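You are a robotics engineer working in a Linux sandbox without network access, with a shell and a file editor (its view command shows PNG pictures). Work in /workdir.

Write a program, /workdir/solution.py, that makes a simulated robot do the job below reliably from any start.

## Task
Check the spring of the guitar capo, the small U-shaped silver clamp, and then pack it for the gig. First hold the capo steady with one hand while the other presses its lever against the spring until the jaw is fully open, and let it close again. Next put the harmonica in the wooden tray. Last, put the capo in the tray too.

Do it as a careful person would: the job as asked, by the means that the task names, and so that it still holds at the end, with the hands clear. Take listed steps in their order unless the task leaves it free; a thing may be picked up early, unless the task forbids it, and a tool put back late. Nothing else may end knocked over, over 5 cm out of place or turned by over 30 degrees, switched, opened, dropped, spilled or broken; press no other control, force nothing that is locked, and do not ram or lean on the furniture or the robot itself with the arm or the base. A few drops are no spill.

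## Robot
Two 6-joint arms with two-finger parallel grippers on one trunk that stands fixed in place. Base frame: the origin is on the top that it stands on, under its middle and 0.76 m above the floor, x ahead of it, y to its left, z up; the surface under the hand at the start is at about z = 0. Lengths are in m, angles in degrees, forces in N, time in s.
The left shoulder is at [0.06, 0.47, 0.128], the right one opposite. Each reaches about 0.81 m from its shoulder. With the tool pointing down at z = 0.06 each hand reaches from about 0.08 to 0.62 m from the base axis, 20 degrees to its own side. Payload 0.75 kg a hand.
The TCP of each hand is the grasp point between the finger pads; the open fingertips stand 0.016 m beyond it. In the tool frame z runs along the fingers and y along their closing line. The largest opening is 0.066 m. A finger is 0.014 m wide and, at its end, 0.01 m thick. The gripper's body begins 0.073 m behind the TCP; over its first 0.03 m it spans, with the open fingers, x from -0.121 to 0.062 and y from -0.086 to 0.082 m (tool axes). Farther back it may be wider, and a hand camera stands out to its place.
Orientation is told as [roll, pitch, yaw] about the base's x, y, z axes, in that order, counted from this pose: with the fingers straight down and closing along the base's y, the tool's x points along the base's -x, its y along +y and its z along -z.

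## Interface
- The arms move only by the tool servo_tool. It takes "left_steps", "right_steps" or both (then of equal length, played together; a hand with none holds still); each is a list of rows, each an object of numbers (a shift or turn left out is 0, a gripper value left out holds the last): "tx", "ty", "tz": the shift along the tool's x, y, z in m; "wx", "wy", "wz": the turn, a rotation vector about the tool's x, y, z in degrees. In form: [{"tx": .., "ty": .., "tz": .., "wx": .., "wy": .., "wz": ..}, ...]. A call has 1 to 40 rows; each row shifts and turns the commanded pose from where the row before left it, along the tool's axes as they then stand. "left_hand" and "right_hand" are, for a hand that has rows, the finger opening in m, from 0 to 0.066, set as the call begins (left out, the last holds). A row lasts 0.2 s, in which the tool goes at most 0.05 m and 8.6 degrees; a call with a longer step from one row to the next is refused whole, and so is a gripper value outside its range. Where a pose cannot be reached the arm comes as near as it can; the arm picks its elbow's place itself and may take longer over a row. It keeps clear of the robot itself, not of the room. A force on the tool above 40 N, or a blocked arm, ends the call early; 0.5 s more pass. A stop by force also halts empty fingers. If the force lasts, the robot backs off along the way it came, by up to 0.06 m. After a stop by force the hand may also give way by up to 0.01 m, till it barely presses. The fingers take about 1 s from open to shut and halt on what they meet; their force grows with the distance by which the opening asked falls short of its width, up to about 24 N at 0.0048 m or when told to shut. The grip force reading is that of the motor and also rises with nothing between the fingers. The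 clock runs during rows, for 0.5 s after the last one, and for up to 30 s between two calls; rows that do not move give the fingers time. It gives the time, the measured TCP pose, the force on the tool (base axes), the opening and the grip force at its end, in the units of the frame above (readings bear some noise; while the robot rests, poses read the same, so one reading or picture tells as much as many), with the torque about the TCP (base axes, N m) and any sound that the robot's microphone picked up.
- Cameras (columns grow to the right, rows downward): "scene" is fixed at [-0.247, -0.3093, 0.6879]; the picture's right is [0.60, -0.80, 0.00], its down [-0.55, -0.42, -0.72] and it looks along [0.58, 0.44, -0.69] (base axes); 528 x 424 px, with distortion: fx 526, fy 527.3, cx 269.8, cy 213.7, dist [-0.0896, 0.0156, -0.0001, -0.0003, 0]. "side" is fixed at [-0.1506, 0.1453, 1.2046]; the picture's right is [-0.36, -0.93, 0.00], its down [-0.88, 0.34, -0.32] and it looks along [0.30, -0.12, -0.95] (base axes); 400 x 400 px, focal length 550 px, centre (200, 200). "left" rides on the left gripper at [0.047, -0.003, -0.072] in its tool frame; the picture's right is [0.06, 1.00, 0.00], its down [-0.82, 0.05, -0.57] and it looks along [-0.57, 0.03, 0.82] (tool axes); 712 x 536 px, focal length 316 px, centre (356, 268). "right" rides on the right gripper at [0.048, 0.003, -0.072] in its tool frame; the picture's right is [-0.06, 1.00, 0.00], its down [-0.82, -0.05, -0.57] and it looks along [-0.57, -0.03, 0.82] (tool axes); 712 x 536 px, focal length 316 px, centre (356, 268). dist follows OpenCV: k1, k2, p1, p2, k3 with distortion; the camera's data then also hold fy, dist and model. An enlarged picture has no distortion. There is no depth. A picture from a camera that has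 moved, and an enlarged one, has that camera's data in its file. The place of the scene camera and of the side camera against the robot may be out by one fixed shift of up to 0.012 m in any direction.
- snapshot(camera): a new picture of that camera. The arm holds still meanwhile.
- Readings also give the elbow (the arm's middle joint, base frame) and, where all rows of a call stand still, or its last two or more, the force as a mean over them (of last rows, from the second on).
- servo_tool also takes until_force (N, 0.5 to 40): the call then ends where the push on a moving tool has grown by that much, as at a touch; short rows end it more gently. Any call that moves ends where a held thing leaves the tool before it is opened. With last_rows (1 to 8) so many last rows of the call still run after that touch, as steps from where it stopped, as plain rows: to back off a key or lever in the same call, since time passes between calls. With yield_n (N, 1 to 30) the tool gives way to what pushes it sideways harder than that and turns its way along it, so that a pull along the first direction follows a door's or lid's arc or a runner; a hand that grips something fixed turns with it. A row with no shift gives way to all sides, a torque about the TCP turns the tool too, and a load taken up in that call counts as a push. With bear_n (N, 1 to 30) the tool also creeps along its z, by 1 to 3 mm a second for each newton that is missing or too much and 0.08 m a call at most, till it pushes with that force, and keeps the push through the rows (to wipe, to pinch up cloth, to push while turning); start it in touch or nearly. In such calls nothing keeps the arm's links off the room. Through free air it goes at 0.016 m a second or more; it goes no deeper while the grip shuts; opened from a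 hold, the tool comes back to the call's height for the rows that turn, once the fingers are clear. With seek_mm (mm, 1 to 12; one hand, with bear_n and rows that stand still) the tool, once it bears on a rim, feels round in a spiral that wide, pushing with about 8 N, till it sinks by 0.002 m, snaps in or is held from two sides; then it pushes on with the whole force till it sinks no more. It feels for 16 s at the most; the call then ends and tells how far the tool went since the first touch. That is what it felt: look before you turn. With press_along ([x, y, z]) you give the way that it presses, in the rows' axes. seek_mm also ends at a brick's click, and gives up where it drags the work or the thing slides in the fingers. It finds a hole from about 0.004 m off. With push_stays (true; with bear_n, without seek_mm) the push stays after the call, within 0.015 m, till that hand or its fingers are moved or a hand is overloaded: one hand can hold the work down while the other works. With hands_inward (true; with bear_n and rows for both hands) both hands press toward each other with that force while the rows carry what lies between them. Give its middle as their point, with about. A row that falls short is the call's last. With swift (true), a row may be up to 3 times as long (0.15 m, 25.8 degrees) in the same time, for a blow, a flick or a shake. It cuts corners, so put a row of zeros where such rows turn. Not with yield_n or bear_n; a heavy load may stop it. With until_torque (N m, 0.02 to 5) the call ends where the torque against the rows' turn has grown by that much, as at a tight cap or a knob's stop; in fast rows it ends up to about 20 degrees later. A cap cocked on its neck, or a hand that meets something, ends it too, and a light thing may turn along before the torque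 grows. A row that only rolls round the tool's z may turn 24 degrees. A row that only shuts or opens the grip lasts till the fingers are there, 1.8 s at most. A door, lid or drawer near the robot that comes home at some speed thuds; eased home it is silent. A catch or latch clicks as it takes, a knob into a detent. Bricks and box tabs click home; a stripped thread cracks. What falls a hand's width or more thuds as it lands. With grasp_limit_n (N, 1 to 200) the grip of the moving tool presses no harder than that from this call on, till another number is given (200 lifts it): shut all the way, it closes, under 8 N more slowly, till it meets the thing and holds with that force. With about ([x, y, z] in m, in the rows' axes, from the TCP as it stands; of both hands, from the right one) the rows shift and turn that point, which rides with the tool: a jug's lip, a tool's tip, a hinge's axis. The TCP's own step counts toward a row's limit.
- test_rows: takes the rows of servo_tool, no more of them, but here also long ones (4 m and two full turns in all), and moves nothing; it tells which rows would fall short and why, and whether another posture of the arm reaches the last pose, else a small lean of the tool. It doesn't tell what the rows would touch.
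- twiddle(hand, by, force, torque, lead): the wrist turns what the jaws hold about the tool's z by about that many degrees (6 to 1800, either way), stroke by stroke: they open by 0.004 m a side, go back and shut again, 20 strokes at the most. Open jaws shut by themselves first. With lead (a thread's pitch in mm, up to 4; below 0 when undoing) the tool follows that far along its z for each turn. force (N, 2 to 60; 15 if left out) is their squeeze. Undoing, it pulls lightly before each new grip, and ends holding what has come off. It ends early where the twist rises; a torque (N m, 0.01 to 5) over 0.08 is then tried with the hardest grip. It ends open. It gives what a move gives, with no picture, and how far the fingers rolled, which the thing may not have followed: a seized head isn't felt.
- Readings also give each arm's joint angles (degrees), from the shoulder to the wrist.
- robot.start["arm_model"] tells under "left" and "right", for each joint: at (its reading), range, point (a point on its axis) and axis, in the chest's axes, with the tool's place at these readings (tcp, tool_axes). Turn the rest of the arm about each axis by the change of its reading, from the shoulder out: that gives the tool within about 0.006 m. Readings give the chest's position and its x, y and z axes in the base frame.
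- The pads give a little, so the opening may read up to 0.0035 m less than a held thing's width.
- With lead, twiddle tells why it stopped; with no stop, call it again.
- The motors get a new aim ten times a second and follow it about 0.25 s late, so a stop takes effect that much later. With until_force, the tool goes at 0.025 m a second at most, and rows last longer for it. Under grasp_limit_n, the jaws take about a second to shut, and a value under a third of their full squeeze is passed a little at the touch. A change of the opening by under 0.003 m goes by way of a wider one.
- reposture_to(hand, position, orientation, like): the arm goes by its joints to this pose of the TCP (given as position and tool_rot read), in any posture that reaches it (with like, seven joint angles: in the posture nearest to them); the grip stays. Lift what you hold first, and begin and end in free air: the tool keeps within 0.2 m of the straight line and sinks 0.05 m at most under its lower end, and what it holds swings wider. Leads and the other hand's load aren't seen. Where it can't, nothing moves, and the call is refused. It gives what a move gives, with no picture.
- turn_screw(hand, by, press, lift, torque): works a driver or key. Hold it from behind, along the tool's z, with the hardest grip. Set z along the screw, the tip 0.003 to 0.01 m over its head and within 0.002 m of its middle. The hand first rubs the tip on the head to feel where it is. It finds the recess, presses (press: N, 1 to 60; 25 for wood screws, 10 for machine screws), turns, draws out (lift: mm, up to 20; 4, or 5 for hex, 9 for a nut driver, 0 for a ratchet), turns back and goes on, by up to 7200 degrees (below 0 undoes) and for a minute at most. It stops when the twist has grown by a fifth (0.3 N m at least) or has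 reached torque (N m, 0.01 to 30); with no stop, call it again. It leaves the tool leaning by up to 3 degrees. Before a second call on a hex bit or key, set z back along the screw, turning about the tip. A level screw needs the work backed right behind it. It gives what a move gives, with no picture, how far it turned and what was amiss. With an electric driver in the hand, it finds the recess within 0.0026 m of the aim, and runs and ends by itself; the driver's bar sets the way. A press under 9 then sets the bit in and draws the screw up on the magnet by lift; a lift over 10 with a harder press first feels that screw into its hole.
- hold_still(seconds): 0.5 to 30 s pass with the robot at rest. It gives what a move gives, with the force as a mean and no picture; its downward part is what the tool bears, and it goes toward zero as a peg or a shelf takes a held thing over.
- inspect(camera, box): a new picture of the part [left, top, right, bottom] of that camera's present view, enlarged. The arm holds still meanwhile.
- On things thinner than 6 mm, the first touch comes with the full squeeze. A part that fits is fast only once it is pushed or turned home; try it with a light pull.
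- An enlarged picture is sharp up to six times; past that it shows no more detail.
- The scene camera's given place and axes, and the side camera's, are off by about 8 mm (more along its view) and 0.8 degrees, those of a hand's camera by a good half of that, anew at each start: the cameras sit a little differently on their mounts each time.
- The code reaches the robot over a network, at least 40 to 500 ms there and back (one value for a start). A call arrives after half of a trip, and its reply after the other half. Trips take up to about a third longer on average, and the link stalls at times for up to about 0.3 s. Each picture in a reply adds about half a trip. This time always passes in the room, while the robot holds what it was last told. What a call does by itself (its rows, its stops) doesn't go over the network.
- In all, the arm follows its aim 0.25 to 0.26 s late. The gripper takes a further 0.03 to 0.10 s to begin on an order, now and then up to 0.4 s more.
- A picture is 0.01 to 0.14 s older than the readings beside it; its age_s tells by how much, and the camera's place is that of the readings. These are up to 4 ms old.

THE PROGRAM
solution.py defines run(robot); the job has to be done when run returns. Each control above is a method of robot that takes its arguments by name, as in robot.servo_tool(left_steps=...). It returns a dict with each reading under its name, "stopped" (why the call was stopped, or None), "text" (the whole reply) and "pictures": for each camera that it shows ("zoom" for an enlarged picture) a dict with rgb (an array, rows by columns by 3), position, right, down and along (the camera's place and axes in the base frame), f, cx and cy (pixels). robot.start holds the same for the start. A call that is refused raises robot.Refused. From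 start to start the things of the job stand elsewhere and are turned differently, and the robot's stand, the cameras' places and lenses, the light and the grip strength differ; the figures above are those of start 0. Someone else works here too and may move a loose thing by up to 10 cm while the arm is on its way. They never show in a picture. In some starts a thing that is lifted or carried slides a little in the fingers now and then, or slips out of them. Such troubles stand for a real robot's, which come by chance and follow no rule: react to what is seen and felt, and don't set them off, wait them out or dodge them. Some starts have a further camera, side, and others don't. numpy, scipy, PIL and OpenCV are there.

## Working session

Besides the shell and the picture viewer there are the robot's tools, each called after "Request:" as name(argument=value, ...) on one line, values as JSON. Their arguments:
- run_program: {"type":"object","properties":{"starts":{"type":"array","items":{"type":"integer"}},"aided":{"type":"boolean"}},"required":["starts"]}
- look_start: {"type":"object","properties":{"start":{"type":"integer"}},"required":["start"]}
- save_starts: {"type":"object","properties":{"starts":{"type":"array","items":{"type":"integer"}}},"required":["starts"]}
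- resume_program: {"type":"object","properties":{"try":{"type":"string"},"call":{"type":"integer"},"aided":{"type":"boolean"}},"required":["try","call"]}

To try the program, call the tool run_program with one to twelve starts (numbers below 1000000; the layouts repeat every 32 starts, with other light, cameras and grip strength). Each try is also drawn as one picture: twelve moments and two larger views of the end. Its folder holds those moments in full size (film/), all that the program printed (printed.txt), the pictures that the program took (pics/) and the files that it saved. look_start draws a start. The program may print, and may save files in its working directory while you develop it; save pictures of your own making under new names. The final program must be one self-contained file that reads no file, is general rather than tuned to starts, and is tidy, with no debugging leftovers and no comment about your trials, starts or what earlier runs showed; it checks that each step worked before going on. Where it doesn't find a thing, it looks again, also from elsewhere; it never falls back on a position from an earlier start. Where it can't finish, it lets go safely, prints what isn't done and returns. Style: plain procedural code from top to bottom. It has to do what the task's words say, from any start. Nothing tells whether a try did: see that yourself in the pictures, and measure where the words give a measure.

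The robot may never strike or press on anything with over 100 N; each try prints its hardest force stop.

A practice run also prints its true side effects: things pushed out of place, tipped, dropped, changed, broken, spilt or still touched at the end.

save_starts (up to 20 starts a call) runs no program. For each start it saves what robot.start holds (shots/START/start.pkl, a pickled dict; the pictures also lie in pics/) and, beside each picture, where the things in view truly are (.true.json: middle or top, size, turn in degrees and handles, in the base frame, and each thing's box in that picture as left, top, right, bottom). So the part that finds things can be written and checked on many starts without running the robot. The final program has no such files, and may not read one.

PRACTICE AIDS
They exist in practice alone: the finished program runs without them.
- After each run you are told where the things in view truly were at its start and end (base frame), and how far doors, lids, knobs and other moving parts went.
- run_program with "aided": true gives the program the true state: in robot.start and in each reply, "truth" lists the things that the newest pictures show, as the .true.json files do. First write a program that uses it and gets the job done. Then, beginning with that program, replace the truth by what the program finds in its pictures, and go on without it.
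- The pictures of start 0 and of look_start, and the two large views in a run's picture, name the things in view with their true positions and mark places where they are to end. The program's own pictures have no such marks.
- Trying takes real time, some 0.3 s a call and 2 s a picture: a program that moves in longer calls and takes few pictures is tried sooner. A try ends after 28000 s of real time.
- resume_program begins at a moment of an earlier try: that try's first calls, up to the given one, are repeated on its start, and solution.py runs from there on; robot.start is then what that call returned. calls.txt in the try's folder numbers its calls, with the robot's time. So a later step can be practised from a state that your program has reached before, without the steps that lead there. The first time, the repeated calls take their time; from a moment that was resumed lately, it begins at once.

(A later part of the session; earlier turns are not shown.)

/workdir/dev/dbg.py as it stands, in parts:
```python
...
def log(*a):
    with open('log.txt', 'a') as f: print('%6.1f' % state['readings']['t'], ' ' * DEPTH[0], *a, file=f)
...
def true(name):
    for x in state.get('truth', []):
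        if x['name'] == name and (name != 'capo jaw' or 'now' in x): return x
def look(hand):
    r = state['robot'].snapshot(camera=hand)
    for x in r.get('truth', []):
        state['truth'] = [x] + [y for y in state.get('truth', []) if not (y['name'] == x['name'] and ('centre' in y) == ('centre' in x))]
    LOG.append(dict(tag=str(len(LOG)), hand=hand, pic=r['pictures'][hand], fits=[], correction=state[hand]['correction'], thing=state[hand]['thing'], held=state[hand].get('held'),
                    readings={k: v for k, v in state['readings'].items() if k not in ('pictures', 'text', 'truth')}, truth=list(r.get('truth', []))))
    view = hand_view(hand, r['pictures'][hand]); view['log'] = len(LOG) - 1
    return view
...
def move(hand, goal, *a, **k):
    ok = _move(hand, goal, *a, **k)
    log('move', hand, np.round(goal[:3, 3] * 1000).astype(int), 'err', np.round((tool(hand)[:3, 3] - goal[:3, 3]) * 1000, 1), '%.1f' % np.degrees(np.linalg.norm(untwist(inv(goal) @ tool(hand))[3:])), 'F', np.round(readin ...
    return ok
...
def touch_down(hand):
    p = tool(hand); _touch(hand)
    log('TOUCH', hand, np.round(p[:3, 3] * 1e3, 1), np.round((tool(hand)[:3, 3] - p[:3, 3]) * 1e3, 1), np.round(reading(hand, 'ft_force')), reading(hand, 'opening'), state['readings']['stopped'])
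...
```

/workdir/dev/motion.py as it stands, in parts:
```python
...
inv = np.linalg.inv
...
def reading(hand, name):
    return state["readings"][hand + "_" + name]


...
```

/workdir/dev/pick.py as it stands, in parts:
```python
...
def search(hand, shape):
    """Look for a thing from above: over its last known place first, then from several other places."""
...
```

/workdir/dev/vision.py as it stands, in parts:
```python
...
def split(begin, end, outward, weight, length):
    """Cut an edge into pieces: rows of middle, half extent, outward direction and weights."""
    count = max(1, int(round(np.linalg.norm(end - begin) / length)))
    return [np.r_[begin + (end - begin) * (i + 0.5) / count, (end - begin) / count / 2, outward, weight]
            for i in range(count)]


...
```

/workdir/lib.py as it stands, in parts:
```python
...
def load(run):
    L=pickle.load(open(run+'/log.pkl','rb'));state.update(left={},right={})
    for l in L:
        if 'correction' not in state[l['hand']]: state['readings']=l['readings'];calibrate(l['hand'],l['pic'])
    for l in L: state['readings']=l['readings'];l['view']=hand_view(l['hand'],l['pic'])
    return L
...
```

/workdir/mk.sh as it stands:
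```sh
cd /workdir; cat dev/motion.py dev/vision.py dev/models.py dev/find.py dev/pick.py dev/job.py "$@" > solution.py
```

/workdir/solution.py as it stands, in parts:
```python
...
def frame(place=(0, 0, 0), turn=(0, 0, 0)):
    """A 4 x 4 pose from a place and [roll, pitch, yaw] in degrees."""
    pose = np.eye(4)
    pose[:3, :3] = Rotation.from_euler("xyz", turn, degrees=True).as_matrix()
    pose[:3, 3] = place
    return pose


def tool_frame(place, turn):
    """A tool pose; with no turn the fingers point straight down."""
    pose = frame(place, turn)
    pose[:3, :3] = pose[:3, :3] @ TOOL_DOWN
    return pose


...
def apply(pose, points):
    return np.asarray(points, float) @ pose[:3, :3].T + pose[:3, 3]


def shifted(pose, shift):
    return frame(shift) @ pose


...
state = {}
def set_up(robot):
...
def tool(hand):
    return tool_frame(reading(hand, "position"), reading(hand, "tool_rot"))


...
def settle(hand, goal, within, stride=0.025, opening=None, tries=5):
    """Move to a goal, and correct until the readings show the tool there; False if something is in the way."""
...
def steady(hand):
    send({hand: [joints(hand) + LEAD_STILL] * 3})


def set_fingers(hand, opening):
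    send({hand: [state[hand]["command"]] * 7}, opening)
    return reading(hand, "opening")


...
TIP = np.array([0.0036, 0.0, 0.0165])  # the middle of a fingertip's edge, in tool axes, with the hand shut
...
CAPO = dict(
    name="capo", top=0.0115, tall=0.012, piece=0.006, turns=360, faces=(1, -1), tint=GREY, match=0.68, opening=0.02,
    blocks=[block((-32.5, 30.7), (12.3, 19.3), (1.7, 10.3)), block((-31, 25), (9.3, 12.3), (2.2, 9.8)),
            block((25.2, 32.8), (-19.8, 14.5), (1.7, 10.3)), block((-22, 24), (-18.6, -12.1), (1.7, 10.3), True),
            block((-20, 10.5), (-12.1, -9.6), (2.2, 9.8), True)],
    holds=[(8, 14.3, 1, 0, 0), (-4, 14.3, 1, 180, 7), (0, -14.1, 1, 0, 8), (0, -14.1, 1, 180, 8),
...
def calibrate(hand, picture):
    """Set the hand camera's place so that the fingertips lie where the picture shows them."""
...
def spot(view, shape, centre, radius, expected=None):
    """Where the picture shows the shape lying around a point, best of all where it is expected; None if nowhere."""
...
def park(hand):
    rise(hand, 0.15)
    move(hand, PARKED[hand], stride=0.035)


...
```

Request:
run_program(starts=[10,2,8,14], aided=true)

```text
start 10: the program ran to its end; ended at 327 s after 100 calls; force stops 0; side effects: none; picture: runs/028_start10/film.png
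truly, at the start (base frame, m): guitar capo middle [0.393, -0.214, 0.006], turned -124.0 degrees; capo jaw middle [0.381, -0.206, 0.006], turned to -0.0 degrees (shut 0.0, open 25.0); harmonica middle [0.278, 0.258, 0.011], turned 58.0 degrees; wooden tray top [0.17, 0.03, 0.006], turned 0.0 degrees; aa battery middle [0.3, 0.0, 0.007], turned 0.0 degrees; drive tone knob middle [0.166, -0.182, 0.043], turned to 135.0 degrees (shut 0.0, open 270.0); patch lead middle [0.258, -0.225, 0.011]; drive gain knob middle [0.166, -0.148, 0.043], turned to 135.0 degrees (shut 0.0, open 270.0); patch lead plug middle [0.199, -0.181, 0.018], turned -90.0 degrees; echo time knob middle [0.166, -0.268, 0.043], turned to 135.0 degrees (shut 0.0, open 270.0); patch lead plug middle [0.199, -0.269, 0.018], turned -90.0 degrees; echo mix knob middle [0.166, -0.302, 0.043], turned to 135.0 degrees (shut 0.0, open 270.0); power strip switch middle [0.502, 0.365, 0.04], turned to 12.0 degrees (shut -12.0, open 12.0); drive pedal middle [0.13, -0.165, 0.018], turned -90.0 degrees; drive pedal footswitch middle [0.094, -0.165, 0.046], slid to -0.0 (shut 0.0, open 0.002); wooden tray middle [0.17, 0.03, 0.023], turned 0.0 degrees
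truly, at the end (base frame, m): guitar capo middle [0.219, 0.001, 0.012], turned 10.0 degrees; capo jaw middle [0.221, -0.013, 0.012], turned to -0.0 degrees (shut 0.0, open 25.0); harmonica middle [0.146, 0.029, 0.017], turned -146.0 degrees; wooden tray top [0.17, 0.03, 0.006], turned 0.0 degrees; patch lead middle [0.258, -0.225, 0.011]; patch lead plug middle [0.199, -0.269, 0.018], turned -90.0 degrees; power strip switch middle [0.502, 0.365, 0.04], turned to 12.0 degrees (shut -12.0, open 12.0); patch lead plug middle [0.199, -0.181, 0.018], turned -90.0 degrees; echo time knob middle [0.166, -0.268, 0.043], turned to 135.0 degrees (shut 0.0, open 270.0); drive tone knob middle [0.166, -0.182, 0.043], turned to 135.0 degrees (shut 0.0, open 270.0); echo mix knob middle [0.166, -0.302, 0.043], turned to 135.0 degrees (shut 0.0, open 270.0); pick tin middle [0.27, 0.52, 0.012], turned 0.0 degrees; guitar pick middle [0.285, 0.521, 0.005], turned -180.0 degrees; drive gain knob middle [0.166, -0.148, 0.043], turned to 135.0 degrees (shut 0.0, open 270.0); guitar pick middle [0.255, 0.519, 0.005], turned 0.0 degrees; echo pedal middle [0.13, -0.285, 0.018], turned -90.0 degrees
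truly, parts that move: capo jaw turns from 0 (shut) to 25 (open) degrees: -0 at the start, -0 to 25 on the way, -0 at the end; drive tone knob turns from 0 (shut) to 270 (open) degrees: 135 at the start, 135 to 135 on the way, 135 at the end; drive gain knob turns from 0 (shut) to 270 (open) degrees: 135 at the start, 135 to 135 on the way, 135 at the end; echo time knob turns from 0 (shut) to 270 (open) degrees: 135 at the start, 135 to 135 on the way, 135 at the end; echo mix knob turns from 0 (shut) to 270 (open) degrees: 135 at the start, 135 to 135 on the way, 135 at the end; power strip switch turns from -12 (shut) to 12 (open) degrees: 12 at the start, 12 to 12 on the way, 12 at the end; drive pedal footswitch slides from 0 (shut) to 2 (open) mm: -0 at the start, -0 to -0 on the way, -0 at the end; echo pedal footswitch slides from 0 (shut) to 2 (open) mm: -0 at the start, -0 to -0 on the way, -0 at the end
All done.

start 2: the program ran to its end; ended at 590 s after 215 calls; force stops 1, the hardest at 40 N; side effects: none; picture: runs/028_start2/film.png
truly, at the start (base frame, m): guitar capo middle [0.446, -0.025, 0.006], turned 103.0 degrees; capo jaw middle [0.46, -0.022, 0.006], turned to -0.0 degrees (shut 0.0, open 25.0); harmonica middle [0.159, 0.352, 0.011], turned -70.0 degrees; wooden tray top [0.22, 0.08, 0.006], turned 0.0 degrees; drive gain knob middle [0.216, -0.098, 0.043], turned to 135.0 degrees (shut 0.0, open 270.0); aa battery middle [0.35, 0.05, 0.007], turned 0.0 degrees; drive tone knob middle [0.216, -0.132, 0.043], turned to 135.0 degrees (shut 0.0, open 270.0); wooden tray middle [0.22, 0.08, 0.023], turned 0.0 degrees; patch lead plug middle [0.249, -0.131, 0.018], turned -90.0 degrees; drive pedal footswitch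 middle [0.144, -0.115, 0.046], slid to -0.0 (shut 0.0, open 0.002); drive pedal middle [0.18, -0.115, 0.018], turned -90.0 degrees; patch lead middle [0.308, -0.175, 0.011]; echo time knob middle [0.216, -0.218, 0.043], turned to 135.0 degrees (shut 0.0, open 270.0); patch lead plug middle [0.249, -0.219, 0.018], turned -90.0 degrees; echo mix knob middle [0.216, -0.252, 0.043], turned to 135.0 degrees (shut 0.0, open 270.0); echo pedal footswitch middle [0.144, -0.235, 0.046], slid to -0.0 (shut 0.0, open 0.002)
truly, at the end (base frame, m): guitar capo middle [0.267, 0.055, 0.012], turned 8.0 degrees; capo jaw middle [0.269, 0.041, 0.012], turned to -0.0 degrees (shut 0.0, open 25.0); harmonica middle [0.205, 0.077, 0.017], turned 35.0 degrees; wooden tray top [0.22, 0.079, 0.006], turned 0.0 degrees; patch lead middle [0.308, -0.175, 0.011]; patch lead plug middle [0.249, -0.219, 0.018], turned -90.0 degrees; echo mix knob middle [0.216, -0.252, 0.043], turned to 135.0 degrees (shut 0.0, open 270.0); echo time knob middle [0.216, -0.218, 0.043], turned to 135.0 degrees (shut 0.0, open 270.0); patch lead plug middle [0.249, -0.131, 0.018], turned -90.0 degrees; drive tone knob middle [0.216, -0.132, 0.043], turned to 135.0 degrees (shut 0.0, open 270.0); drive gain knob middle [0.216, -0.098, 0.043], turned to 135.0 degrees (shut 0.0, open 270.0); echo pedal middle [0.18, -0.235, 0.018], turned -90.0 degrees; echo pedal footswitch middle [0.144, -0.235, 0.046], slid to -0.0 (shut 0.0, open 0.002); drive pedal middle [0.18, -0.115, 0.018], turned -90.0 degrees; drive pedal footswitch middle [0.144, -0.115, 0.046], slid to -0.0 (shut 0.0, open 0.002); wooden tray middle [0.22, 0.079, 0.023], turned 0.0 degrees
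truly, parts that move: capo jaw turns from 0 (shut) to 25 (open) degrees: -0 at the start, -0 to 25 on the way, -0 at the end; drive gain knob turns from 0 (shut) to 270 (open) degrees: 135 at the start, 135 to 135 on the way, 135 at the end; drive tone knob turns from 0 (shut) to 270 (open) degrees: 135 at the start, 135 to 135 on the way, 135 at the end; drive pedal footswitch slides from 0 (shut) to 2 (open) mm: -0 at the start, -0 to -0 on the way, -0 at the end; echo time knob turns from 0 (shut) to 270 (open) degrees: 135 at the start, 135 to 135 on the way, 135 at the end; echo mix knob turns from 0 (shut) to 270 (open) degrees: 135 at the start, 135 to 135 on the way, 135 at the end; echo pedal footswitch slides from 0 (shut) to 2 (open) mm: -0 at the start, -0 to -0 on the way, -0 at the end; power strip switch turns from -12 (shut) to 12 (open) degrees: 12 at the start, 12 to 12 on the way, 12 at the end
All done.

start 8: the program ran to its end; ended at 305 s after 106 calls; force stops 0; side effects: none; picture: runs/028_start8/film.png
truly, at the start (base frame, m): guitar capo middle [0.388, -0.003, 0.006], turned -19.0 degrees; capo jaw middle [0.383, -0.016, 0.006], turned to -0.0 degrees (shut 0.0, open 25.0); harmonica middle [0.19, 0.235, 0.011], turned 30.0 degrees; wooden tray top [0.17, 0.03, 0.006], turned 0.0 degrees; drive gain knob middle [0.166, -0.148, 0.043], turned to 135.0 degrees (shut 0.0, open 270.0); aa battery middle [0.3, 0.0, 0.007], turned 0.0 degrees; drive tone knob middle [0.166, -0.182, 0.043], turned to 135.0 degrees (shut 0.0, open 270.0); patch lead plug middle [0.199, -0.181, 0.018], turned -90.0 degrees; wooden tray middle [0.17, 0.03, 0.023], turned 0.0 degrees; patch lead middle [0.258, -0.225, 0.011];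 drive pedal middle [0.13, -0.165, 0.018], turned -90.0 degrees; drive pedal footswitch middle [0.094, -0.165, 0.046], slid to -0.0 (shut 0.0, open 0.002); power strip switch middle [0.502, 0.365, 0.04], turned to 12.0 degrees (shut -12.0, open 12.0); echo time knob middle [0.166, -0.268, 0.043], turned to 135.0 degrees (shut 0.0, open 270.0); patch lead plug middle [0.199, -0.269, 0.018], turned -90.0 degrees; echo mix knob middle [0.166, -0.302, 0.043], turned to 135.0 degrees (shut 0.0, open 270.0)
truly, at the end (base frame, m): guitar capo middle [0.208, 0.024, 0.012], turned 30.0 degrees; capo jaw middle [0.215, 0.012, 0.012], turned to -0.0 degrees (shut 0.0, open 25.0); harmonica middle [0.135, 0.028, 0.017], turned -147.0 degrees; wooden tray top [0.17, 0.03, 0.006], turned 0.0 degrees; patch lead middle [0.258, -0.225, 0.011]; patch lead plug middle [0.199, -0.269, 0.018], turned -90.0 degrees; power strip switch middle [0.502, 0.365, 0.04], turned to 12.0 degrees (shut -12.0, open 12.0); patch lead plug middle [0.199, -0.181, 0.018], turned -90.0 degrees; echo time knob middle [0.166, -0.268, 0.043], turned to 135.0 degrees (shut 0.0, open 270.0); drive tone knob middle [0.166, -0.182, 0.043], turned to 135.0 degrees (shut 0.0, open 270.0); echo mix knob middle [0.166, -0.302, 0.043], turned to 135.0 degrees (shut 0.0, open 270.0); drive gain knob middle [0.166, -0.148, 0.043], turned to 135.0 degrees (shut 0.0, open 270.0); pick tin middle [0.27, 0.52, 0.012], turned 0.0 degrees; guitar pick middle [0.285, 0.521, 0.005], turned -180.0 degrees; guitar pick middle [0.255, 0.519, 0.005], turned 0.0 degrees; echo pedal middle [0.13, -0.285, 0.018], turned -90.0 degrees
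truly, parts that move: capo jaw turns from 0 (shut) to 25 (open) degrees: -0 at the start, -0 to 25 on the way, -0 at the end; drive gain knob turns from 0 (shut) to 270 (open) degrees: 135 at the start, 135 to 135 on the way, 135 at the end; drive tone knob turns from 0 (shut) to 270 (open) degrees: 135 at the start, 135 to 135 on the way, 135 at the end; drive pedal footswitch slides from 0 (shut) to 2 (open) mm: -0 at the start, -0 to -0 on the way, -0 at the end; power strip switch turns from -12 (shut) to 12 (open) degrees: 12 at the start, 12 to 12 on the way, 12 at the end; echo time knob turns from 0 (shut) to 270 (open) degrees: 135 at the start, 135 to 135 on the way, 135 at the end; echo mix knob turns from 0 (shut) to 270 (open) degrees: 135 at the start, 135 to 135 on the way, 135 at the end; echo pedal footswitch slides from 0 (shut) to 2 (open) mm: -0 at the start, -0 to -0 on the way, -0 at the end
All done.

start 14: the program ran to its end; ended at 500 s after 188 calls; force stops 0; side effects: none; picture: runs/028_start14/film.png
truly, at the start (base frame, m): guitar capo middle [0.284, -0.05, 0.006], turned -115.0 degrees; capo jaw middle [0.272, -0.043, 0.006], turned to -0.0 degrees (shut 0.0, open 25.0); harmonica middle [0.099, 0.277, 0.011], turned 134.0 degrees; wooden tray top [0.17, 0.08, 0.006], turned 0.0 degrees; drive gain knob middle [0.166, -0.098, 0.043], turned to 135.0 degrees (shut 0.0, open 270.0); aa battery middle [0.3, 0.05, 0.007], turned 0.0 degrees; drive tone knob middle [0.166, -0.132, 0.043], turned to 135.0 degrees (shut 0.0, open 270.0); patch lead plug middle [0.199, -0.131, 0.018], turned -90.0 degrees; patch lead middle [0.258, -0.175, 0.011]; wooden tray middle [0.17, 0.08, 0.023], turned 0.0 degrees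; drive pedal middle [0.13, -0.115, 0.018], turned -90.0 degrees; drive pedal footswitch middle [0.094, -0.115, 0.046], slid to -0.0 (shut 0.0, open 0.002); echo time knob middle [0.166, -0.218, 0.043], turned to 135.0 degrees (shut 0.0, open 270.0); patch lead plug middle [0.199, -0.219, 0.018], turned -90.0 degrees; echo mix knob middle [0.166, -0.252, 0.043], turned to 135.0 degrees (shut 0.0, open 270.0); echo pedal middle [0.13, -0.235, 0.018], turned -90.0 degrees
truly, at the end (base frame, m): guitar capo middle [0.411, -0.111, 0.006], turned -97.0 degrees; capo jaw middle [0.397, -0.109, 0.006], turned to -0.0 degrees (shut 0.0, open 25.0); harmonica middle [0.099, 0.277, 0.011], turned 134.0 degrees; wooden tray top [0.17, 0.08, 0.006], turned 0.0 degrees; patch lead middle [0.258, -0.175, 0.011]; patch lead plug middle [0.199, -0.219, 0.018], turned -90.0 degrees; echo time knob middle [0.166, -0.218, 0.043], turned to 135.0 degrees (shut 0.0, open 270.0); echo mix knob middle [0.166, -0.252, 0.043], turned to 135.0 degrees (shut 0.0, open 270.0); patch lead plug middle [0.199, -0.131, 0.018], turned -90.0 degrees; drive tone knob middle [0.166, -0.132, 0.043], turned to 135.0 degrees (shut 0.0, open 270.0); drive gain knob middle [0.166, -0.098, 0.043], turned to 135.0 degrees (shut 0.0, open 270.0); echo pedal middle [0.13, -0.235, 0.018], turned -90.0 degrees; echo pedal footswitch middle [0.094, -0.235, 0.046], slid to -0.0 (shut 0.0, open 0.002); wooden tray middle [0.17, 0.08, 0.023], turned 0.0 degrees; aa battery middle [0.3, 0.05, 0.007], turned 0.0 degrees; drive pedal middle [0.13, -0.115, 0.018], turned -90.0 degrees
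truly, parts that move: capo jaw turns from 0 (shut) to 25 (open) degrees: -0 at the start, -0 to 22.1 on the way, -0 at the end; drive gain knob turns from 0 (shut) to 270 (open) degrees: 135 at the start, 135 to 135 on the way, 135 at the end; drive tone knob turns from 0 (shut) to 270 (open) degrees: 135 at the start, 135 to 135 on the way, 135 at the end; drive pedal footswitch slides from 0 (shut) to 2 (open) mm: -0 at the start, -0 to -0 on the way, -0 at the end; echo time knob turns from 0 (shut) to 270 (open) degrees: 135 at the start, 135 to 135 on the way, 135 at the end; echo mix knob turns from 0 (shut) to 270 (open) degrees: 135 at the start, 135 to 135 on the way, 135 at the end; echo pedal footswitch slides from 0 (shut) to 2 (open) mm: -0 at the start, -0 to -0 on the way, -0 at the end; power strip switch turns from -12 (shut) to 12 (open) degrees: 12 at the start, 12 to 12 on the way, 12 at the end
Not done: check the capo's spring; put the harmonica in the tray; put the capo in the tray
```

```bash
cd /workdir; cat > pr.py <<'EOF'
import sys,re
for d in sys.argv[1:]:
    on=ent=False;print('==',d)
    for l in open('runs/'+d+'/log.txt'):
        if '> enter_capo' in l: ent=True;print(l.split()[0],end=' ');R0=None
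        if '< enter_capo' in l: ent=False;print(l.split()[-1])
        if ent and 'move left' in l:
            e=[float(x) for x in re.search(r'err \[(.*?)\]',l)[1].split()];R=[float(x) for x in re.search(r'R \[(.*?)\]',l)[1].split()];R0=R0 or R
            y=re.search(r'left \[(.*?)\]',l)[1].split()[1]
            print('%s:(%.0f %.0f %.0f|%.1f)'%(y,*e,((R[0]-R0[0])**2+(R[1]-R0[1])**2)**.5),end=' ')
        if '> press_lever' in l: on=True;print('    ',end='')
        if on and 'fingers left' in l: print('%.0f/%.0f'%tuple(1e3*float(x) for x in l.split()[3:5]),end=' ')
        if on and 'SOUND' in l: print('THUD',end=' ')
        if on and 'WATCH' in l: print('T='+l.split()[-1],end=' ')
        if on and '< jaw' in l: print('A='+l.split()[-1][:4],end=' ')
        if 'STOPPED' in l: print('STOP',l.split()[0],end=' ')
        if '< face_capo None' in l: print(l.split()[0],'FACE None')
        if '< press_lever' in l: on=False;print()
EOF
python pr.py 028_start10 028_start8 028_start2 028_start14 | cut -c1-330; grep -h "GAP\|STOPPED" runs/028*/log.txt | sed 's/  */ /g' | cut -c1-200 | head -30
```

```text
== 028_start10
117.9 -16:(-2 -0 1|0.0) -16:(-1 -1 1|0.6) -16:(2 0 -1|0.1) -20:(2 -0 0|0.2) -23:(2 1 0|0.4) -26:(1 2 1|0.8) -29:(1 0 1|0.6) True
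    8/4 T=5.8 14/9 20/15 T=20.8 23/17 THUD 27/18 A=24.3 18/14 14/12 9/4 5/1 0/1 T=2.3 
== 028_start8
110.7 -17:(0 -0 0|0.0) -21:(1 1 -0|0.3) -24:(0 1 1|0.2) -27:(1 -0 1|1.0) -30:(1 0 1|1.2) -33:(2 -0 0|3.2) True
    8/4 T=6.2 14/10 20/14 T=19.7 23/18 THUD 27/20 30/21 A=25.7 21/16 16/11 10/6 5/2 0/0 T=-0.0 
== 028_start2
121.5 FACE None
227.1 -32:(0 0 0|0.0) -36:(2 2 0|2.6) -32:(2 -1 -0|2.2) -32:(0 -0 -0|0.6) -36:(1 2 1|2.0) -32:(0 -1 -1|1.5) -36:(1 2 -0|2.0) False
277.9 -30:(1 0 -1|0.0) -30:(1 -0 0|0.1) -34:(2 2 1|1.1) True
    8/4 T=2.7 14/10 20/16 T=14.7 23/19 27/21 30/25 THUD 33/34 
337.2 -33:(1 1 -0|0.0) -37:(3 2 1|3.0) -33:(2 -1 -0|1.5) -33:(0 0 -1|0.4) -37:(1 3 0|1.0) -33:(0 -0 -1|0.8) -37:(2 1 0|2.6) False
390.9 -32:(0 -0 0|0.0) -36:(1 0 0|0.0) -39:(1 0 -0|0.1) -42:(2 1 -0|1.4) -45:(2 0 -0|3.0) True
    8/4 T=3.7 14/9 20/14 T=19.2 23/16 27/18 THUD 30/19 A=25.5 19/13 14/9 10/7 5/0 0/0 T=1.2 
STOP 438.8 == 028_start14
122.8 -23:(1 1 -1|0.0) -27:(4 2 -0|2.7) True
    8/5 T=3.2 14/10 20/17 T=15.9 23/20 27/22 30/30 THUD 
184.1 -29:(2 2 -0|0.0) -29:(2 2 -0|0.7) -29:(2 1 -0|1.6) -33:(4 0 1|4.2) -29:(0 -0 -0|0.5) -33:(1 2 0|1.2) -29:(0 -2 -1|0.9) -29:(-1 -1 -1|1.5) -33:(0 2 -0|1.2) False
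243.5 -27:(0 1 0|0.0) -31:(3 2 0|2.2) True
    8/5 T=3.1 14/11 20/16 T=14.8 23/20 27/22 30/29 THUD 
303.0 -31:(2 1 0|0.0) -31:(2 0 -0|0.6) -31:(2 0 -1|0.4) -35:(2 3 0|1.3) -31:(2 -1 -1|1.3) -31:(1 0 -1|0.3) -35:(1 2 1|0.6) -31:(0 -2 -1|0.7) -31:(-1 -1 -0|2.3) -31:(-3 -0 -1|3.4) -35:(1 1 2|1.0) False
370.1 -29:(0 0 2|0.0) -29:(0 -0 -0|0.0) -32:(2 2 0|2.6) True
    8/5 T=3.1 14/11 20/16 T=14.8 23/19 27/23 30/29 
430.5 -32:(1 2 1|0.0) -32:(2 0 1|1.6) -32:(2 0 1|1.7) -35:(4 2 1|2.3) -32:(2 -1 -0|0.8) -32:(0 -0 -1|1.0) -35:(2 1 1|1.1) -32:(-2 0 -1|2.8) -32:(-2 0 -1|2.6) -32:(-0 -1 -1|1.4) -35:(2 1 0|1.9) False
 438.8 STOPPED stopped in row 5 (left hand): the force on the tool passed its limit at 40 N (the readings are from after the stop); the commanded pose is now the measured one
```

```bash
cd /workdir && cat > dev/p12.py <<'EOF'

def run(robot):
    set_up(robot)
    for hand in ("left", "right"):
        calibrate(hand, robot.start["pictures"][hand])
    park('left')
    search('right', CAPO)
    grip = tool_frame([-0.006, 0, 0.0], [0, 0, 0]) @ frame(-TIP)
    for gap_ in (0.08, 0.03, 0.008):
        last = state['capo']
        settle('right', shifted(last @ grip, [0, 0, 0.012 + gap_]), 0.002, opening=0.03)
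        state['capo'] = spot(look('right'), CAPO, last[:2, 3], 0.03, last)
    capo = state['capo']
    set_fingers('right', 0)
    side = capo @ frame([0, 0.045, 0]) @ grip
    settle('right', shifted(side, [0, 0, 0.02]), 0.002); settle('right', shifted(side, [0, 0, 0.008]), 0.002)
    touch_down('right'); z0 = apply(tool('right'), TIP)[2]
    settle('right', shifted(side, [0, 0, 0.02]), 0.002)
    log('Z0', z0, capo[2, 3])
    capo[2, 3] = z0
    settle('right', shifted(capo @ grip, [0, 0, 0.02]), 0.001)
    for h in (0.012, 0.010, 0.008, 0.006, 0.004, 0.002, 0.0):
        settle('right', shifted(capo @ grip, [0, 0, h]), 0.001, tries=3); steady('right')
        out = []
        for asked in (0.004, 0.008, 0.012, 0.016, 0.02):
            w = set_fingers('right', asked); look('right')
            out.append('%.1f/%.1f' % (w * 1e3, true('capo jaw')['now']))
            if true('capo jaw')['now'] > 9: break
        log('PLAY h %.1f' % (1e3 * (apply(tool('right'), TIP)[2] - z0)), *out, true('guitar capo')['centre'])
        set_fingers('right', 0)
EOF
sh mk.sh dev/dbg.py dev/p12.py; sed -i 's/^def run(robot):\n    t0//' solution.py
```

```text
(no output)
```

Request:
run_program(starts=[8], aided=true)

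```text
start 8: the program ran to its end; ended at 270 s after 132 calls; force stops 0; side effects: capo is still touched; capo jaw is still touched; picture: runs/029_start8/film.png
truly, at the start (base frame, m): guitar capo middle [0.388, -0.003, 0.006], turned -19.0 degrees; capo jaw middle [0.383, -0.016, 0.006], turned to -0.0 degrees (shut 0.0, open 25.0); harmonica middle [0.19, 0.235, 0.011], turned 30.0 degrees; wooden tray top [0.17, 0.03, 0.006], turned 0.0 degrees; drive gain knob middle [0.166, -0.148, 0.043], turned to 135.0 degrees (shut 0.0, open 270.0); aa battery middle [0.3, 0.0, 0.007], turned 0.0 degrees; drive tone knob middle [0.166, -0.182, 0.043], turned to 135.0 degrees (shut 0.0, open 270.0); patch lead plug middle [0.199, -0.181, 0.018], turned -90.0 degrees; wooden tray middle [0.17, 0.03, 0.023], turned 0.0 degrees; patch lead middle [0.258, -0.225, 0.011]; drive pedal middle [0.13, -0.165, 0.018], turned -90.0 degrees; drive pedal footswitch middle [0.094, -0.165, 0.046], slid to -0.0 (shut 0.0, open 0.002); power strip switch middle [0.502, 0.365, 0.04], turned to 12.0 degrees (shut -12.0, open 12.0); echo time knob middle [0.166, -0.268, 0.043], turned to 135.0 degrees (shut 0.0, open 270.0); patch lead plug middle [0.199, -0.269, 0.018], turned -90.0 degrees; echo mix knob middle [0.166, -0.302, 0.043], turned to 135.0 degrees (shut 0.0, open 270.0)
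truly, at the end (base frame, m): guitar capo middle [0.386, -0.004, 0.007], turned -21.0 degrees; capo jaw middle [0.381, -0.017, 0.006], turned to -0.0 degrees (shut 0.0, open 25.0); harmonica middle [0.19, 0.235, 0.011], turned 30.0 degrees; wooden tray top [0.17, 0.03, 0.006], turned 0.0 degrees; aa battery middle [0.3, 0.0, 0.007], turned 0.0 degrees; wooden tray middle [0.17, 0.03, 0.023], turned 0.0 degrees; patch lead plug middle [0.199, -0.181, 0.018], turned -90.0 degrees; patch lead middle [0.258, -0.225, 0.011]; drive gain knob middle [0.166, -0.148, 0.043], turned to 135.0 degrees (shut 0.0, open 270.0); power strip switch middle [0.502, 0.365, 0.04], turned to 12.0 degrees (shut -12.0, open 12.0); drive tone knob middle [0.166, -0.182, 0.043], turned to 135.0 degrees (shut 0.0, open 270.0); pick tin middle [0.27, 0.52, 0.012], turned 0.0 degrees; guitar pick middle [0.285, 0.521, 0.005], turned -180.0 degrees; guitar pick middle [0.255, 0.519, 0.005], turned 0.0 degrees; drive pedal middle [0.13, -0.165, 0.018], turned -90.0 degrees; patch lead plug middle [0.199, -0.269, 0.018], turned -90.0 degrees
truly, parts that move: capo jaw turns from 0 (shut) to 25 (open) degrees: -0 at the start, -0 to 13.9 on the way, -0 at the end; drive gain knob turns from 0 (shut) to 270 (open) degrees: 135 at the start, 135 to 135 on the way, 135 at the end; drive tone knob turns from 0 (shut) to 270 (open) degrees: 135 at the start, 135 to 135 on the way, 135 at the end; drive pedal footswitch slides from 0 (shut) to 2 (open) mm: -0 at the start, -0 to -0 on the way, -0 at the end; power strip switch turns from -12 (shut) to 12 (open) degrees: 12 at the start, 12 to 12 on the way, 12 at the end; echo time knob turns from 0 (shut) to 270 (open) degrees: 135 at the start, 135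 to 135 on the way, 135 at the end; echo mix knob turns from 0 (shut) to 270 (open) degrees: 135 at the start, 135 to 135 on the way, 135 at the end
```

```bash
cd /workdir && grep "PLAY\|Z0\|TOUCH\|STOP" runs/029_start8/log.txt; grep -B14 -A3 STOPPED runs/028_start2/log.txt | sed 's/  */ /g' | cut -c1-150
```

```text
  63.9  TOUCH right [397.   23.2  25.3] [ 0.3  0.5 -9.4] [-17. -26.  -0.] 0.0 None
  73.0  Z0 -0.0006099528068390439 -0.002060575225151396
  98.5  PLAY h 11.8 3.9/-0.0 8.1/-0.0 12.3/-0.0 16.0/-0.0 20.4/-0.0 [0.386, -0.007, 0.006]
 120.8  PLAY h 12.6 3.9/-0.0 8.1/-0.0 12.0/-0.0 16.2/-0.0 19.8/-0.0 [0.386, -0.007, 0.006]
 143.2  PLAY h 12.7 4.1/-0.0 7.8/-0.0 12.3/-0.0 16.1/-0.0 20.0/-0.0 [0.386, -0.007, 0.006]
 164.2  PLAY h 11.5 4.1/-0.0 8.1/-0.0 12.1/-0.0 16.1/-0.0 20.0/-0.0 [0.387, -0.005, 0.006]
 186.1  PLAY h 12.0 4.1/-0.0 7.7/-0.0 11.8/-0.0 16.0/-0.0 19.9/-0.0 [0.388, -0.004, 0.006]
 220.2  PLAY h 1.0 1.1/-0.0 2.7/3.0 5.4/5.5 8.5/12.4 [0.39, 0.002, 0.007]
 262.9  PLAY h 0.6 0.0/-0.0 2.5/2.2 5.3/5.7 9.4/13.9 [0.388, 0.0, 0.007]
 411.6 fingers left 0.0266 0.0182 0.0
 411.6 SOUND heard: thud
 413.2 fingers left 0.0299 0.0191 0.0
 413.2 > jaw_angle
 413.2 FIT 46 capo (398.8 -44.2 134.3 | -1.3 72.1 -93.1) jaw 25.5 m 0.92 s 0.48 TRUE [0.404, -0.052, 0.143] -103.0 25.0
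 413.2 < jaw_angle 25.5452
 416.3 fingers left 0.0191 0.0129 0.1
 418.0 fingers left 0.0143 0.0093 0.2
 419.9 fingers left 0.0095 0.0072 0.0
 426.3 fingers left 0.0048 0.0002 0.0
 432.8 fingers left 0.0000 0.0002 0.2
 432.8 WATCH 47 0 open 0.2 L [-4. 2.4 1.1] R [-0.6 1.6 3.8] jaw 2.9 true 1.2
 432.8 < press_lever 25.5452
 437.1 move left [389 -35 182] err [ -3.3 -2.7 -21.2] 2.1 F [ 3 -8 -16] open 0.0007 R [-3.6 5.3 6.2]
 438.8 STOPPED stopped in row 5 (left hand): the force on the tool passed its limit at 40 N (the readings are from after the stop); the commanded pose
 438.8 move left [388 10 175] err [ -6.8 -31.5 -12.2] 0.9 F [-12 14 0] open 0.0007 R [-9. 10.7 7.9]
 438.8 > jaw_angle
 438.8 FIT 48 capo (387.7 -30.3 142.5 | -4.3 69.7 -94.9) jaw -1.4 m 0.98 s 0.49 TRUE [0.393, -0.035, 0.15] -99.0 1.7
```

```bash
cd /workdir && cat dev/p10.py; grep -h "fingers left 0.0000" runs/028*/log.txt runs/027*/log.txt | awk '{print $5"/"$6}' | tr '\n' ' '; tail -3 runs/029_start8/calls.txt; grep "fingers right 0.0000" runs/029_start8/log.txt | awk '{print $5"/"$6}' | tr '\n' ' '; grep "move right" runs/029_start8/log.txt | tail -24 | sed 's/  */ /g' | cut -c1-90
```

```text
def run(robot):
    r = robot.start
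    print(r['left_position'], r['left_tool_rot'], r['right_position'], r['right_tool_rot'], r['left_joint angles'], r['right_joint angles'])
    print(robot.test_rows(left_steps=[dict(tz=0.004)] * 6)['text'][:1500])
    for i in range(6):
        r = robot.servo_tool(left_steps=[dict(tz=0.004)] * 1 + [dict(tz=0)] * 2)
        print(r['left_position'], r['left_tool_rot'], r['left_ft_force'], r['right_position'], [l for l in r['text'].split('\n') if not l.startswith(('left_', 'right_', 'chest', 't:'))])
        if i in (2, 5): robot.snapshot(camera='right')
    robot.inspect(camera='scene', box=[200, 180, 400, 340])
0.0002/22.0 0.0011/0.1 0.0272/30.8 0.0/22.9 0.0001/23.2 0.0002/24.3 0.0/25.7 0.0002/25.3 0.0001/22.4 0.0001/21.8 0.0002/21.5 0.0/20.0 0.0/21.2 0.0002/18.7 0.0002/0.2 0.0274/26.6 0.0/25.9 0.0/25.6 0.0273/32.5 0.0/21.8 0.0/24.2 0.0/22.5 0.0/25.1 0.0002/21.0 0.0016/0.0 0.0/25.3 0.0/25.6 130 262.9 s servo_tool
131 263.1 s snapshot
132 270.1 s servo_tool
0.0/25.4 0.0/26.1 0.0/26.3 0.0/26.3 0.0/25.7 0.0001/25.8 0.0/2.1 0.0/0.1  71.0 move right [404 34 34] err [-11.4 -16.5 -7.4] 1.2 F [10 14 -5] open 0.0 R 
 73.0 move right [404 34 34] err [ -5.7 -10. 3.3] 1.4 F [14 22 0] open 0.0 R 
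 75.6 move right [388 -8 36] err [ 1.9 0.2 16.1] 1.6 F [18 27 1] open 0.0 R 
 77.2 move right [388 -8 36] err [-0.2 0.6 7.3] 0.6 F [ 0 -1 4] open 0.0 R 
 78.8 move right [388 -8 36] err [-0.1 0.4 0.9] 0.4 F [-3 -3 3] open 0.0 R 
 80.4 move right [388 -8 28] err [-0.6 0.3 -0.9] 0.2 F [ -7 -12 4] open 0.0 R 
 81.9 move right [388 -8 28] err [-0.5 -1.2 -0.9] 0.4 F [ 0 1 -1] open 0.0 R 
 83.4 move right [388 -8 28] err [0.5 0.2 0.1] 0.1 F [ -7 -10 -4] open 0.0 R 
 102.6 move right [388 -8 26] err [-0.6 1.8 1.6] 0.4 F [4 6 2] open 0.0 R 
 104.2 move right [388 -8 26] err [-0.7 1.3 1.2] 0.4 F [5 8 5] open 0.0 R 
 105.7 move right [388 -8 26] err [-0.8 1.2 1.1] 0.4 F [14 22 6] open 0.0 R 
 124.9 move right [388 -8 24] err [ 0.5 -0.1 2.9] 0.3 F [ 9 14 14] open 0.0 R 
 126.5 move right [388 -8 24] err [0.6 0.1 2.8] 0.3 F [ 7 9 16] open 0.0 R 
 128.0 move right [388 -8 24] err [0.7 0.2 2.9] 0.3 F [ -7 -11 10] open 0.0 R 
 147.5 move right [388 -8 22] err [1.6 0.8 4.8] 0.8 F [-3 -6 17] open 0.0 R 
 149.0 move right [390 -7 32] err [-0.2 -0.1 -3.3] 0.2 F [-1 -1 2] open 0.0 R 
 168.4 move right [388 -8 20] err [ 1.3 -0.4 4.9] 0.6 F [10 13 22] open 0.0 R 
 170.0 move right [389 -8 30] err [-0.8 -0.9 -2.4] 0.5 F [ -7 -12 -1] open 0.0 R 
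 190.3 move right [388 -8 18] err [-0.5 -1.7 -2.2] 0.6 F [-6 -9 17] open 0.0001 R 
 191.9 move right [388 -8 18] err [-0.5 -1.6 -2.2] 0.6 F [ 1 -1 7] open 0.0001 R 
 193.5 move right [388 -8 18] err [-0.4 3.2 -2.2] 0.6 F [-4 -6 1] open 0.0001 R 
 228.8 move right [388 -8 16] err [-2.4 0.8 0.1] 0.2 F [ -8 -10 -1] open 0.0 R 
 230.4 move right [388 -8 16] err [-2.7 0.4 0. ] 0.3 F [-18 -24 7] open 0.0 R 
 231.9 move right [388 -8 16] err [-2.4 0.7 0. ] 0.5 F [-20 -25 7] open 0.0 R 
```

```bash
cd /workdir && cat > dev/p12.py <<'EOF'

def run(robot):
    if 'arm_model' not in robot.start: print('no model', list(robot.start)); robot.start['arm_model'] = pickle.load(open('/workdir/shots/8/start.pkl', 'rb'))['arm_model']
    set_up(robot)
    for h in ('left', 'right'): state[h]['correction'] = np.eye(4)
    def st(tag):
        look('right'); log('PLAY', tag, reading('right', 'opening'), reading('right', 'finger_force'), true('capo jaw')['now'], true('guitar capo')['centre'], '%.1f' % (1e3 * apply(tool('right'), TIP)[2] + 0.6))
    st('start')
    state['readings'] = robot.hold_still(seconds=3); st('wait')
    set_fingers('right', 0); st('shut again')
    set_fingers('right', 0.008); st('8')
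    set_fingers('right', 0); st('shut')
    here = tool('right')
    for h in (0.002, 0.004, 0.006, 0.008, 0.0095):
        settle('right', shifted(here, [0, 0, h]), 0.001, tries=2); steady('right')
        out = []
        for asked in (0.004, 0.008, 0.012, 0.016, 0.02):
            w = set_fingers('right', asked); look('right')
            out.append('%.1f/%.1f' % (w * 1e3, true('capo jaw')['now']))
            if true('capo jaw')['now'] > 5: break
        set_fingers('right', 0)
        log('PLAY h %.1f' % (1e3 * apply(tool('right'), TIP)[2] + 0.6), *out, true('guitar capo')['centre'], reading('right', 'finger_force'))
EOF
sh mk.sh dev/dbg.py dev/p12.py
```

```text
(no output)
```

Request:
resume_program(try="029_start8", call=132, aided=true)

```text
start 8: the program ran to its end; ended at 488 s after 59 calls; force stops 0; side effects: capo is still touched; capo jaw is still touched; picture: runs/030_start8/film.png
truly, at the start (base frame, m): guitar capo middle [0.388, -0.003, 0.006], turned -19.0 degrees; capo jaw middle [0.383, -0.016, 0.006], turned to -0.0 degrees (shut 0.0, open 25.0); harmonica middle [0.19, 0.235, 0.011], turned 30.0 degrees; wooden tray top [0.17, 0.03, 0.006], turned 0.0 degrees; drive gain knob middle [0.166, -0.148, 0.043], turned to 135.0 degrees (shut 0.0, open 270.0); aa battery middle [0.3, 0.0, 0.007], turned 0.0 degrees; drive tone knob middle [0.166, -0.182, 0.043], turned to 135.0 degrees (shut 0.0, open 270.0); patch lead plug middle [0.199, -0.181, 0.018], turned -90.0 degrees; wooden tray middle [0.17, 0.03, 0.023], turned 0.0 degrees; patch lead middle [0.258, -0.225, 0.011]; drive pedal middle [0.13, -0.165, 0.018], turned -90.0 degrees; drive pedal footswitch middle [0.094, -0.165, 0.046], slid to -0.0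 (shut 0.0, open 0.002); power strip switch middle [0.502, 0.365, 0.04], turned to 12.0 degrees (shut -12.0, open 12.0); echo time knob middle [0.166, -0.268, 0.043], turned to 135.0 degrees (shut 0.0, open 270.0); patch lead plug middle [0.199, -0.269, 0.018], turned -90.0 degrees; echo mix knob middle [0.166, -0.302, 0.043], turned to 135.0 degrees (shut 0.0, open 270.0)
truly, at the end (base frame, m): guitar capo middle [0.389, -0.001, 0.015], turned -30.0 degrees; capo jaw middle [0.381, -0.013, 0.015], turned to -0.0 degrees (shut 0.0, open 25.0); harmonica middle [0.19, 0.235, 0.011], turned 30.0 degrees; wooden tray top [0.17, 0.03, 0.006], turned 0.0 degrees; aa battery middle [0.3, 0.0, 0.007], turned 0.0 degrees; wooden tray middle [0.17, 0.03, 0.023], turned 0.0 degrees; patch lead plug middle [0.199, -0.181, 0.018], turned -90.0 degrees; patch lead middle [0.258, -0.225, 0.011]; drive gain knob middle [0.166, -0.148, 0.043], turned to 135.0 degrees (shut 0.0, open 270.0); power strip switch middle [0.502, 0.365, 0.04], turned to 12.0 degrees (shut -12.0, open 12.0); drive tone knob middle [0.166, -0.182, 0.043], turned to 135.0 degrees (shut 0.0, open 270.0); pick tin middle [0.27, 0.52, 0.012], turned 0.0 degrees; guitar pick middle [0.285, 0.521, 0.005], turned -180.0 degrees; guitar pick middle [0.255, 0.519, 0.005], turned 0.0 degrees; drive pedal middle [0.13, -0.165, 0.018], turned -90.0 degrees; patch lead plug middle [0.199, -0.269, 0.018], turned -90.0 degrees
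truly, parts that move: capo jaw turns from 0 (shut) to 25 (open) degrees: -0 at the start, -0 to 20.6 on the way, -0 at the end; drive gain knob turns from 0 (shut) to 270 (open) degrees: 135 at the start, 135 to 135 on the way, 135 at the end; drive tone knob turns from 0 (shut) to 270 (open) degrees: 135 at the start, 135 to 135 on the way, 135 at the end; drive pedal footswitch slides from 0 (shut) to 2 (open) mm: -0 at the start, -0 to -0 on the way, -0 at the end; power strip switch turns from -12 (shut) to 12 (open) degrees: 12 at the start, 12 to 12 on the way, 12 at the end; echo time knob turns from 0 (shut) to 270 (open) degrees: 135 at the start, 135 to 135 on the way, 135 at the end; echo mix knob turns from 0 (shut) to 270 (open) degrees: 135 at the start, 135 to 135 on the way, 135 at the end
```

```bash
cd /workdir && grep "PLAY\|Z0\|TOUCH\|STOP" runs/030_start8/log.txt
```

```text
 342.3  PLAY start 0.0001 0.1 -0.0 [0.389, -0.002, 0.006] -0.1
 346.4  PLAY wait 0.0001 0.1 -0.0 [0.389, -0.002, 0.006] -0.1
 348.7  PLAY shut again 0.0001 0.1 -0.0 [0.389, -0.002, 0.006] -0.1
 355.8  PLAY 8 0.0027 0.0 3.3 [0.39, -0.001, 0.006] 0.0
 358.4  PLAY shut 0.0 25.7 -0.0 [0.389, -0.002, 0.006] -0.0
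 383.8  PLAY h 1.0 1.0/-0.0 2.7/3.5 5.3/5.3 [0.39, -0.001, 0.007] 23.8
 416.1  PLAY h 2.2 1.0/-0.0 2.6/3.2 5.1/4.5 8.9/12.5 [0.39, -0.001, 0.007] 25.7
 445.0  PLAY h 2.2 0.0/-0.0 2.2/2.6 5.6/5.4 [0.388, -0.001, 0.006] 22.1
 470.3  PLAY h 9.2 0.8/-0.0 2.6/3.7 5.2/7.2 [0.386, 0.0, 0.013] 24.5
 487.9  PLAY h 12.0 0.3/0.8 3.1/5.2 [0.389, 0.0, 0.015] 25.3
```

```bash
cd /workdir; cat > dev/p12.py <<'EOF'

def run(robot):
    set_up(robot)
    for hand in ("left", "right"):
        calibrate(hand, robot.start["pictures"][hand])
    park('left')
    search('right', CAPO)
    grip = tool_frame([-0.006, 0, 0.0], [0, 0, 0]) @ frame(-TIP)
    for gap_ in (0.08, 0.03, 0.008):
        last = state['capo']
        settle('right', shifted(last @ grip, [0, 0, 0.012 + gap_]), 0.002, opening=0.03)
        state['capo'] = spot(look('right'), CAPO, last[:2, 3], 0.03, last)
    capo = state['capo']
    set_fingers('right', 0)
    for y in (-8, 8, -6, 6, -4, 4, -3, 3, -2, 2, -1, 1, 0):
        settle('right', capo @ frame([0, y / 1000, 0.016]) @ grip, 0.0008, tries=4)
        a = apply(inv(capo) @ tool('right'), TIP)
        touch_down('right'); b = apply(inv(capo) @ tool('right'), TIP); look('right')
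        log('PLAY', y, np.round(a * 1e3, 1), np.round(b * 1e3, 1), true('capo jaw')['now'], true('guitar capo')['centre'], true('guitar capo')['yaw'])
        move('right', shifted(tool('right'), [0, 0, 0.018 - b[2]]))
EOF
sh mk.sh dev/dbg.py dev/p12.py
```

```text
(no output)
```

Request:
run_program(starts=[8], aided=true)

```text
start 8: the program ran to its end; ended at 190 s after 100 calls; force stops 0; side effects: none; picture: runs/031_start8/film.png
truly, at the start (base frame, m): guitar capo middle [0.388, -0.003, 0.006], turned -19.0 degrees; capo jaw middle [0.383, -0.016, 0.006], turned to -0.0 degrees (shut 0.0, open 25.0); harmonica middle [0.19, 0.235, 0.011], turned 30.0 degrees; wooden tray top [0.17, 0.03, 0.006], turned 0.0 degrees; drive gain knob middle [0.166, -0.148, 0.043], turned to 135.0 degrees (shut 0.0, open 270.0); aa battery middle [0.3, 0.0, 0.007], turned 0.0 degrees; drive tone knob middle [0.166, -0.182, 0.043], turned to 135.0 degrees (shut 0.0, open 270.0); patch lead plug middle [0.199, -0.181, 0.018], turned -90.0 degrees; wooden tray middle [0.17, 0.03, 0.023], turned 0.0 degrees; patch lead middle [0.258, -0.225, 0.011]; drive pedal middle [0.13, -0.165, 0.018], turned -90.0 degrees; drive pedal footswitch middle [0.094, -0.165, 0.046], slid to -0.0 (shut 0.0, open 0.002); power strip switch middle [0.502, 0.365, 0.04], turned to 12.0 degrees (shut -12.0, open 12.0); echo time knob middle [0.166, -0.268, 0.043], turned to 135.0 degrees (shut 0.0, open 270.0); patch lead plug middle [0.199, -0.269, 0.018], turned -90.0 degrees; echo mix knob middle [0.166, -0.302, 0.043], turned to 135.0 degrees (shut 0.0, open 270.0)
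truly, at the end (base frame, m): guitar capo middle [0.38, -0.034, 0.006], turned -18.0 degrees; capo jaw middle [0.375, -0.048, 0.006], turned to -0.0 degrees (shut 0.0, open 25.0); harmonica middle [0.19, 0.235, 0.011], turned 30.0 degrees; wooden tray top [0.17, 0.03, 0.006], turned 0.0 degrees; aa battery middle [0.3, 0.0, 0.007], turned 0.0 degrees; wooden tray middle [0.17, 0.03, 0.023], turned 0.0 degrees; patch lead plug middle [0.199, -0.181, 0.018], turned -90.0 degrees; patch lead middle [0.258, -0.225, 0.011]; drive gain knob middle [0.166, -0.148, 0.043], turned to 135.0 degrees (shut 0.0, open 270.0); power strip switch middle [0.502, 0.365, 0.04], turned to 12.0 degrees (shut -12.0, open 12.0); drive tone knob middle [0.166, -0.182, 0.043], turned to 135.0 degrees (shut 0.0, open 270.0); pick tin middle [0.27, 0.52, 0.012], turned 0.0 degrees; guitar pick middle [0.285, 0.521, 0.005], turned -180.0 degrees; guitar pick middle [0.255, 0.519, 0.005], turned 0.0 degrees; drive pedal middle [0.13, -0.165, 0.018], turned -90.0 degrees; patch lead plug middle [0.199, -0.269, 0.018], turned -90.0 degrees
truly, parts that move: capo jaw turns from 0 (shut) to 25 (open) degrees: -0 at the start, -0 to -0 on the way, -0 at the end; drive gain knob turns from 0 (shut) to 270 (open) degrees: 135 at the start, 135 to 135 on the way, 135 at the end; drive tone knob turns from 0 (shut) to 270 (open) degrees: 135 at the start, 135 to 135 on the way, 135 at the end; drive pedal footswitch slides from 0 (shut) to 2 (open) mm: -0 at the start, -0 to -0 on the way, -0 at the end; power strip switch turns from -12 (shut) to 12 (open) degrees: 12 at the start, 12 to 12 on the way, 12 at the end; echo time knob turns from 0 (shut) to 270 (open) degrees: 135 at the start, 135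 to 135 on the way, 135 at the end; echo mix knob turns from 0 (shut) to 270 (open) degrees: 135 at the start, 135 to 135 on the way, 135 at the end
```

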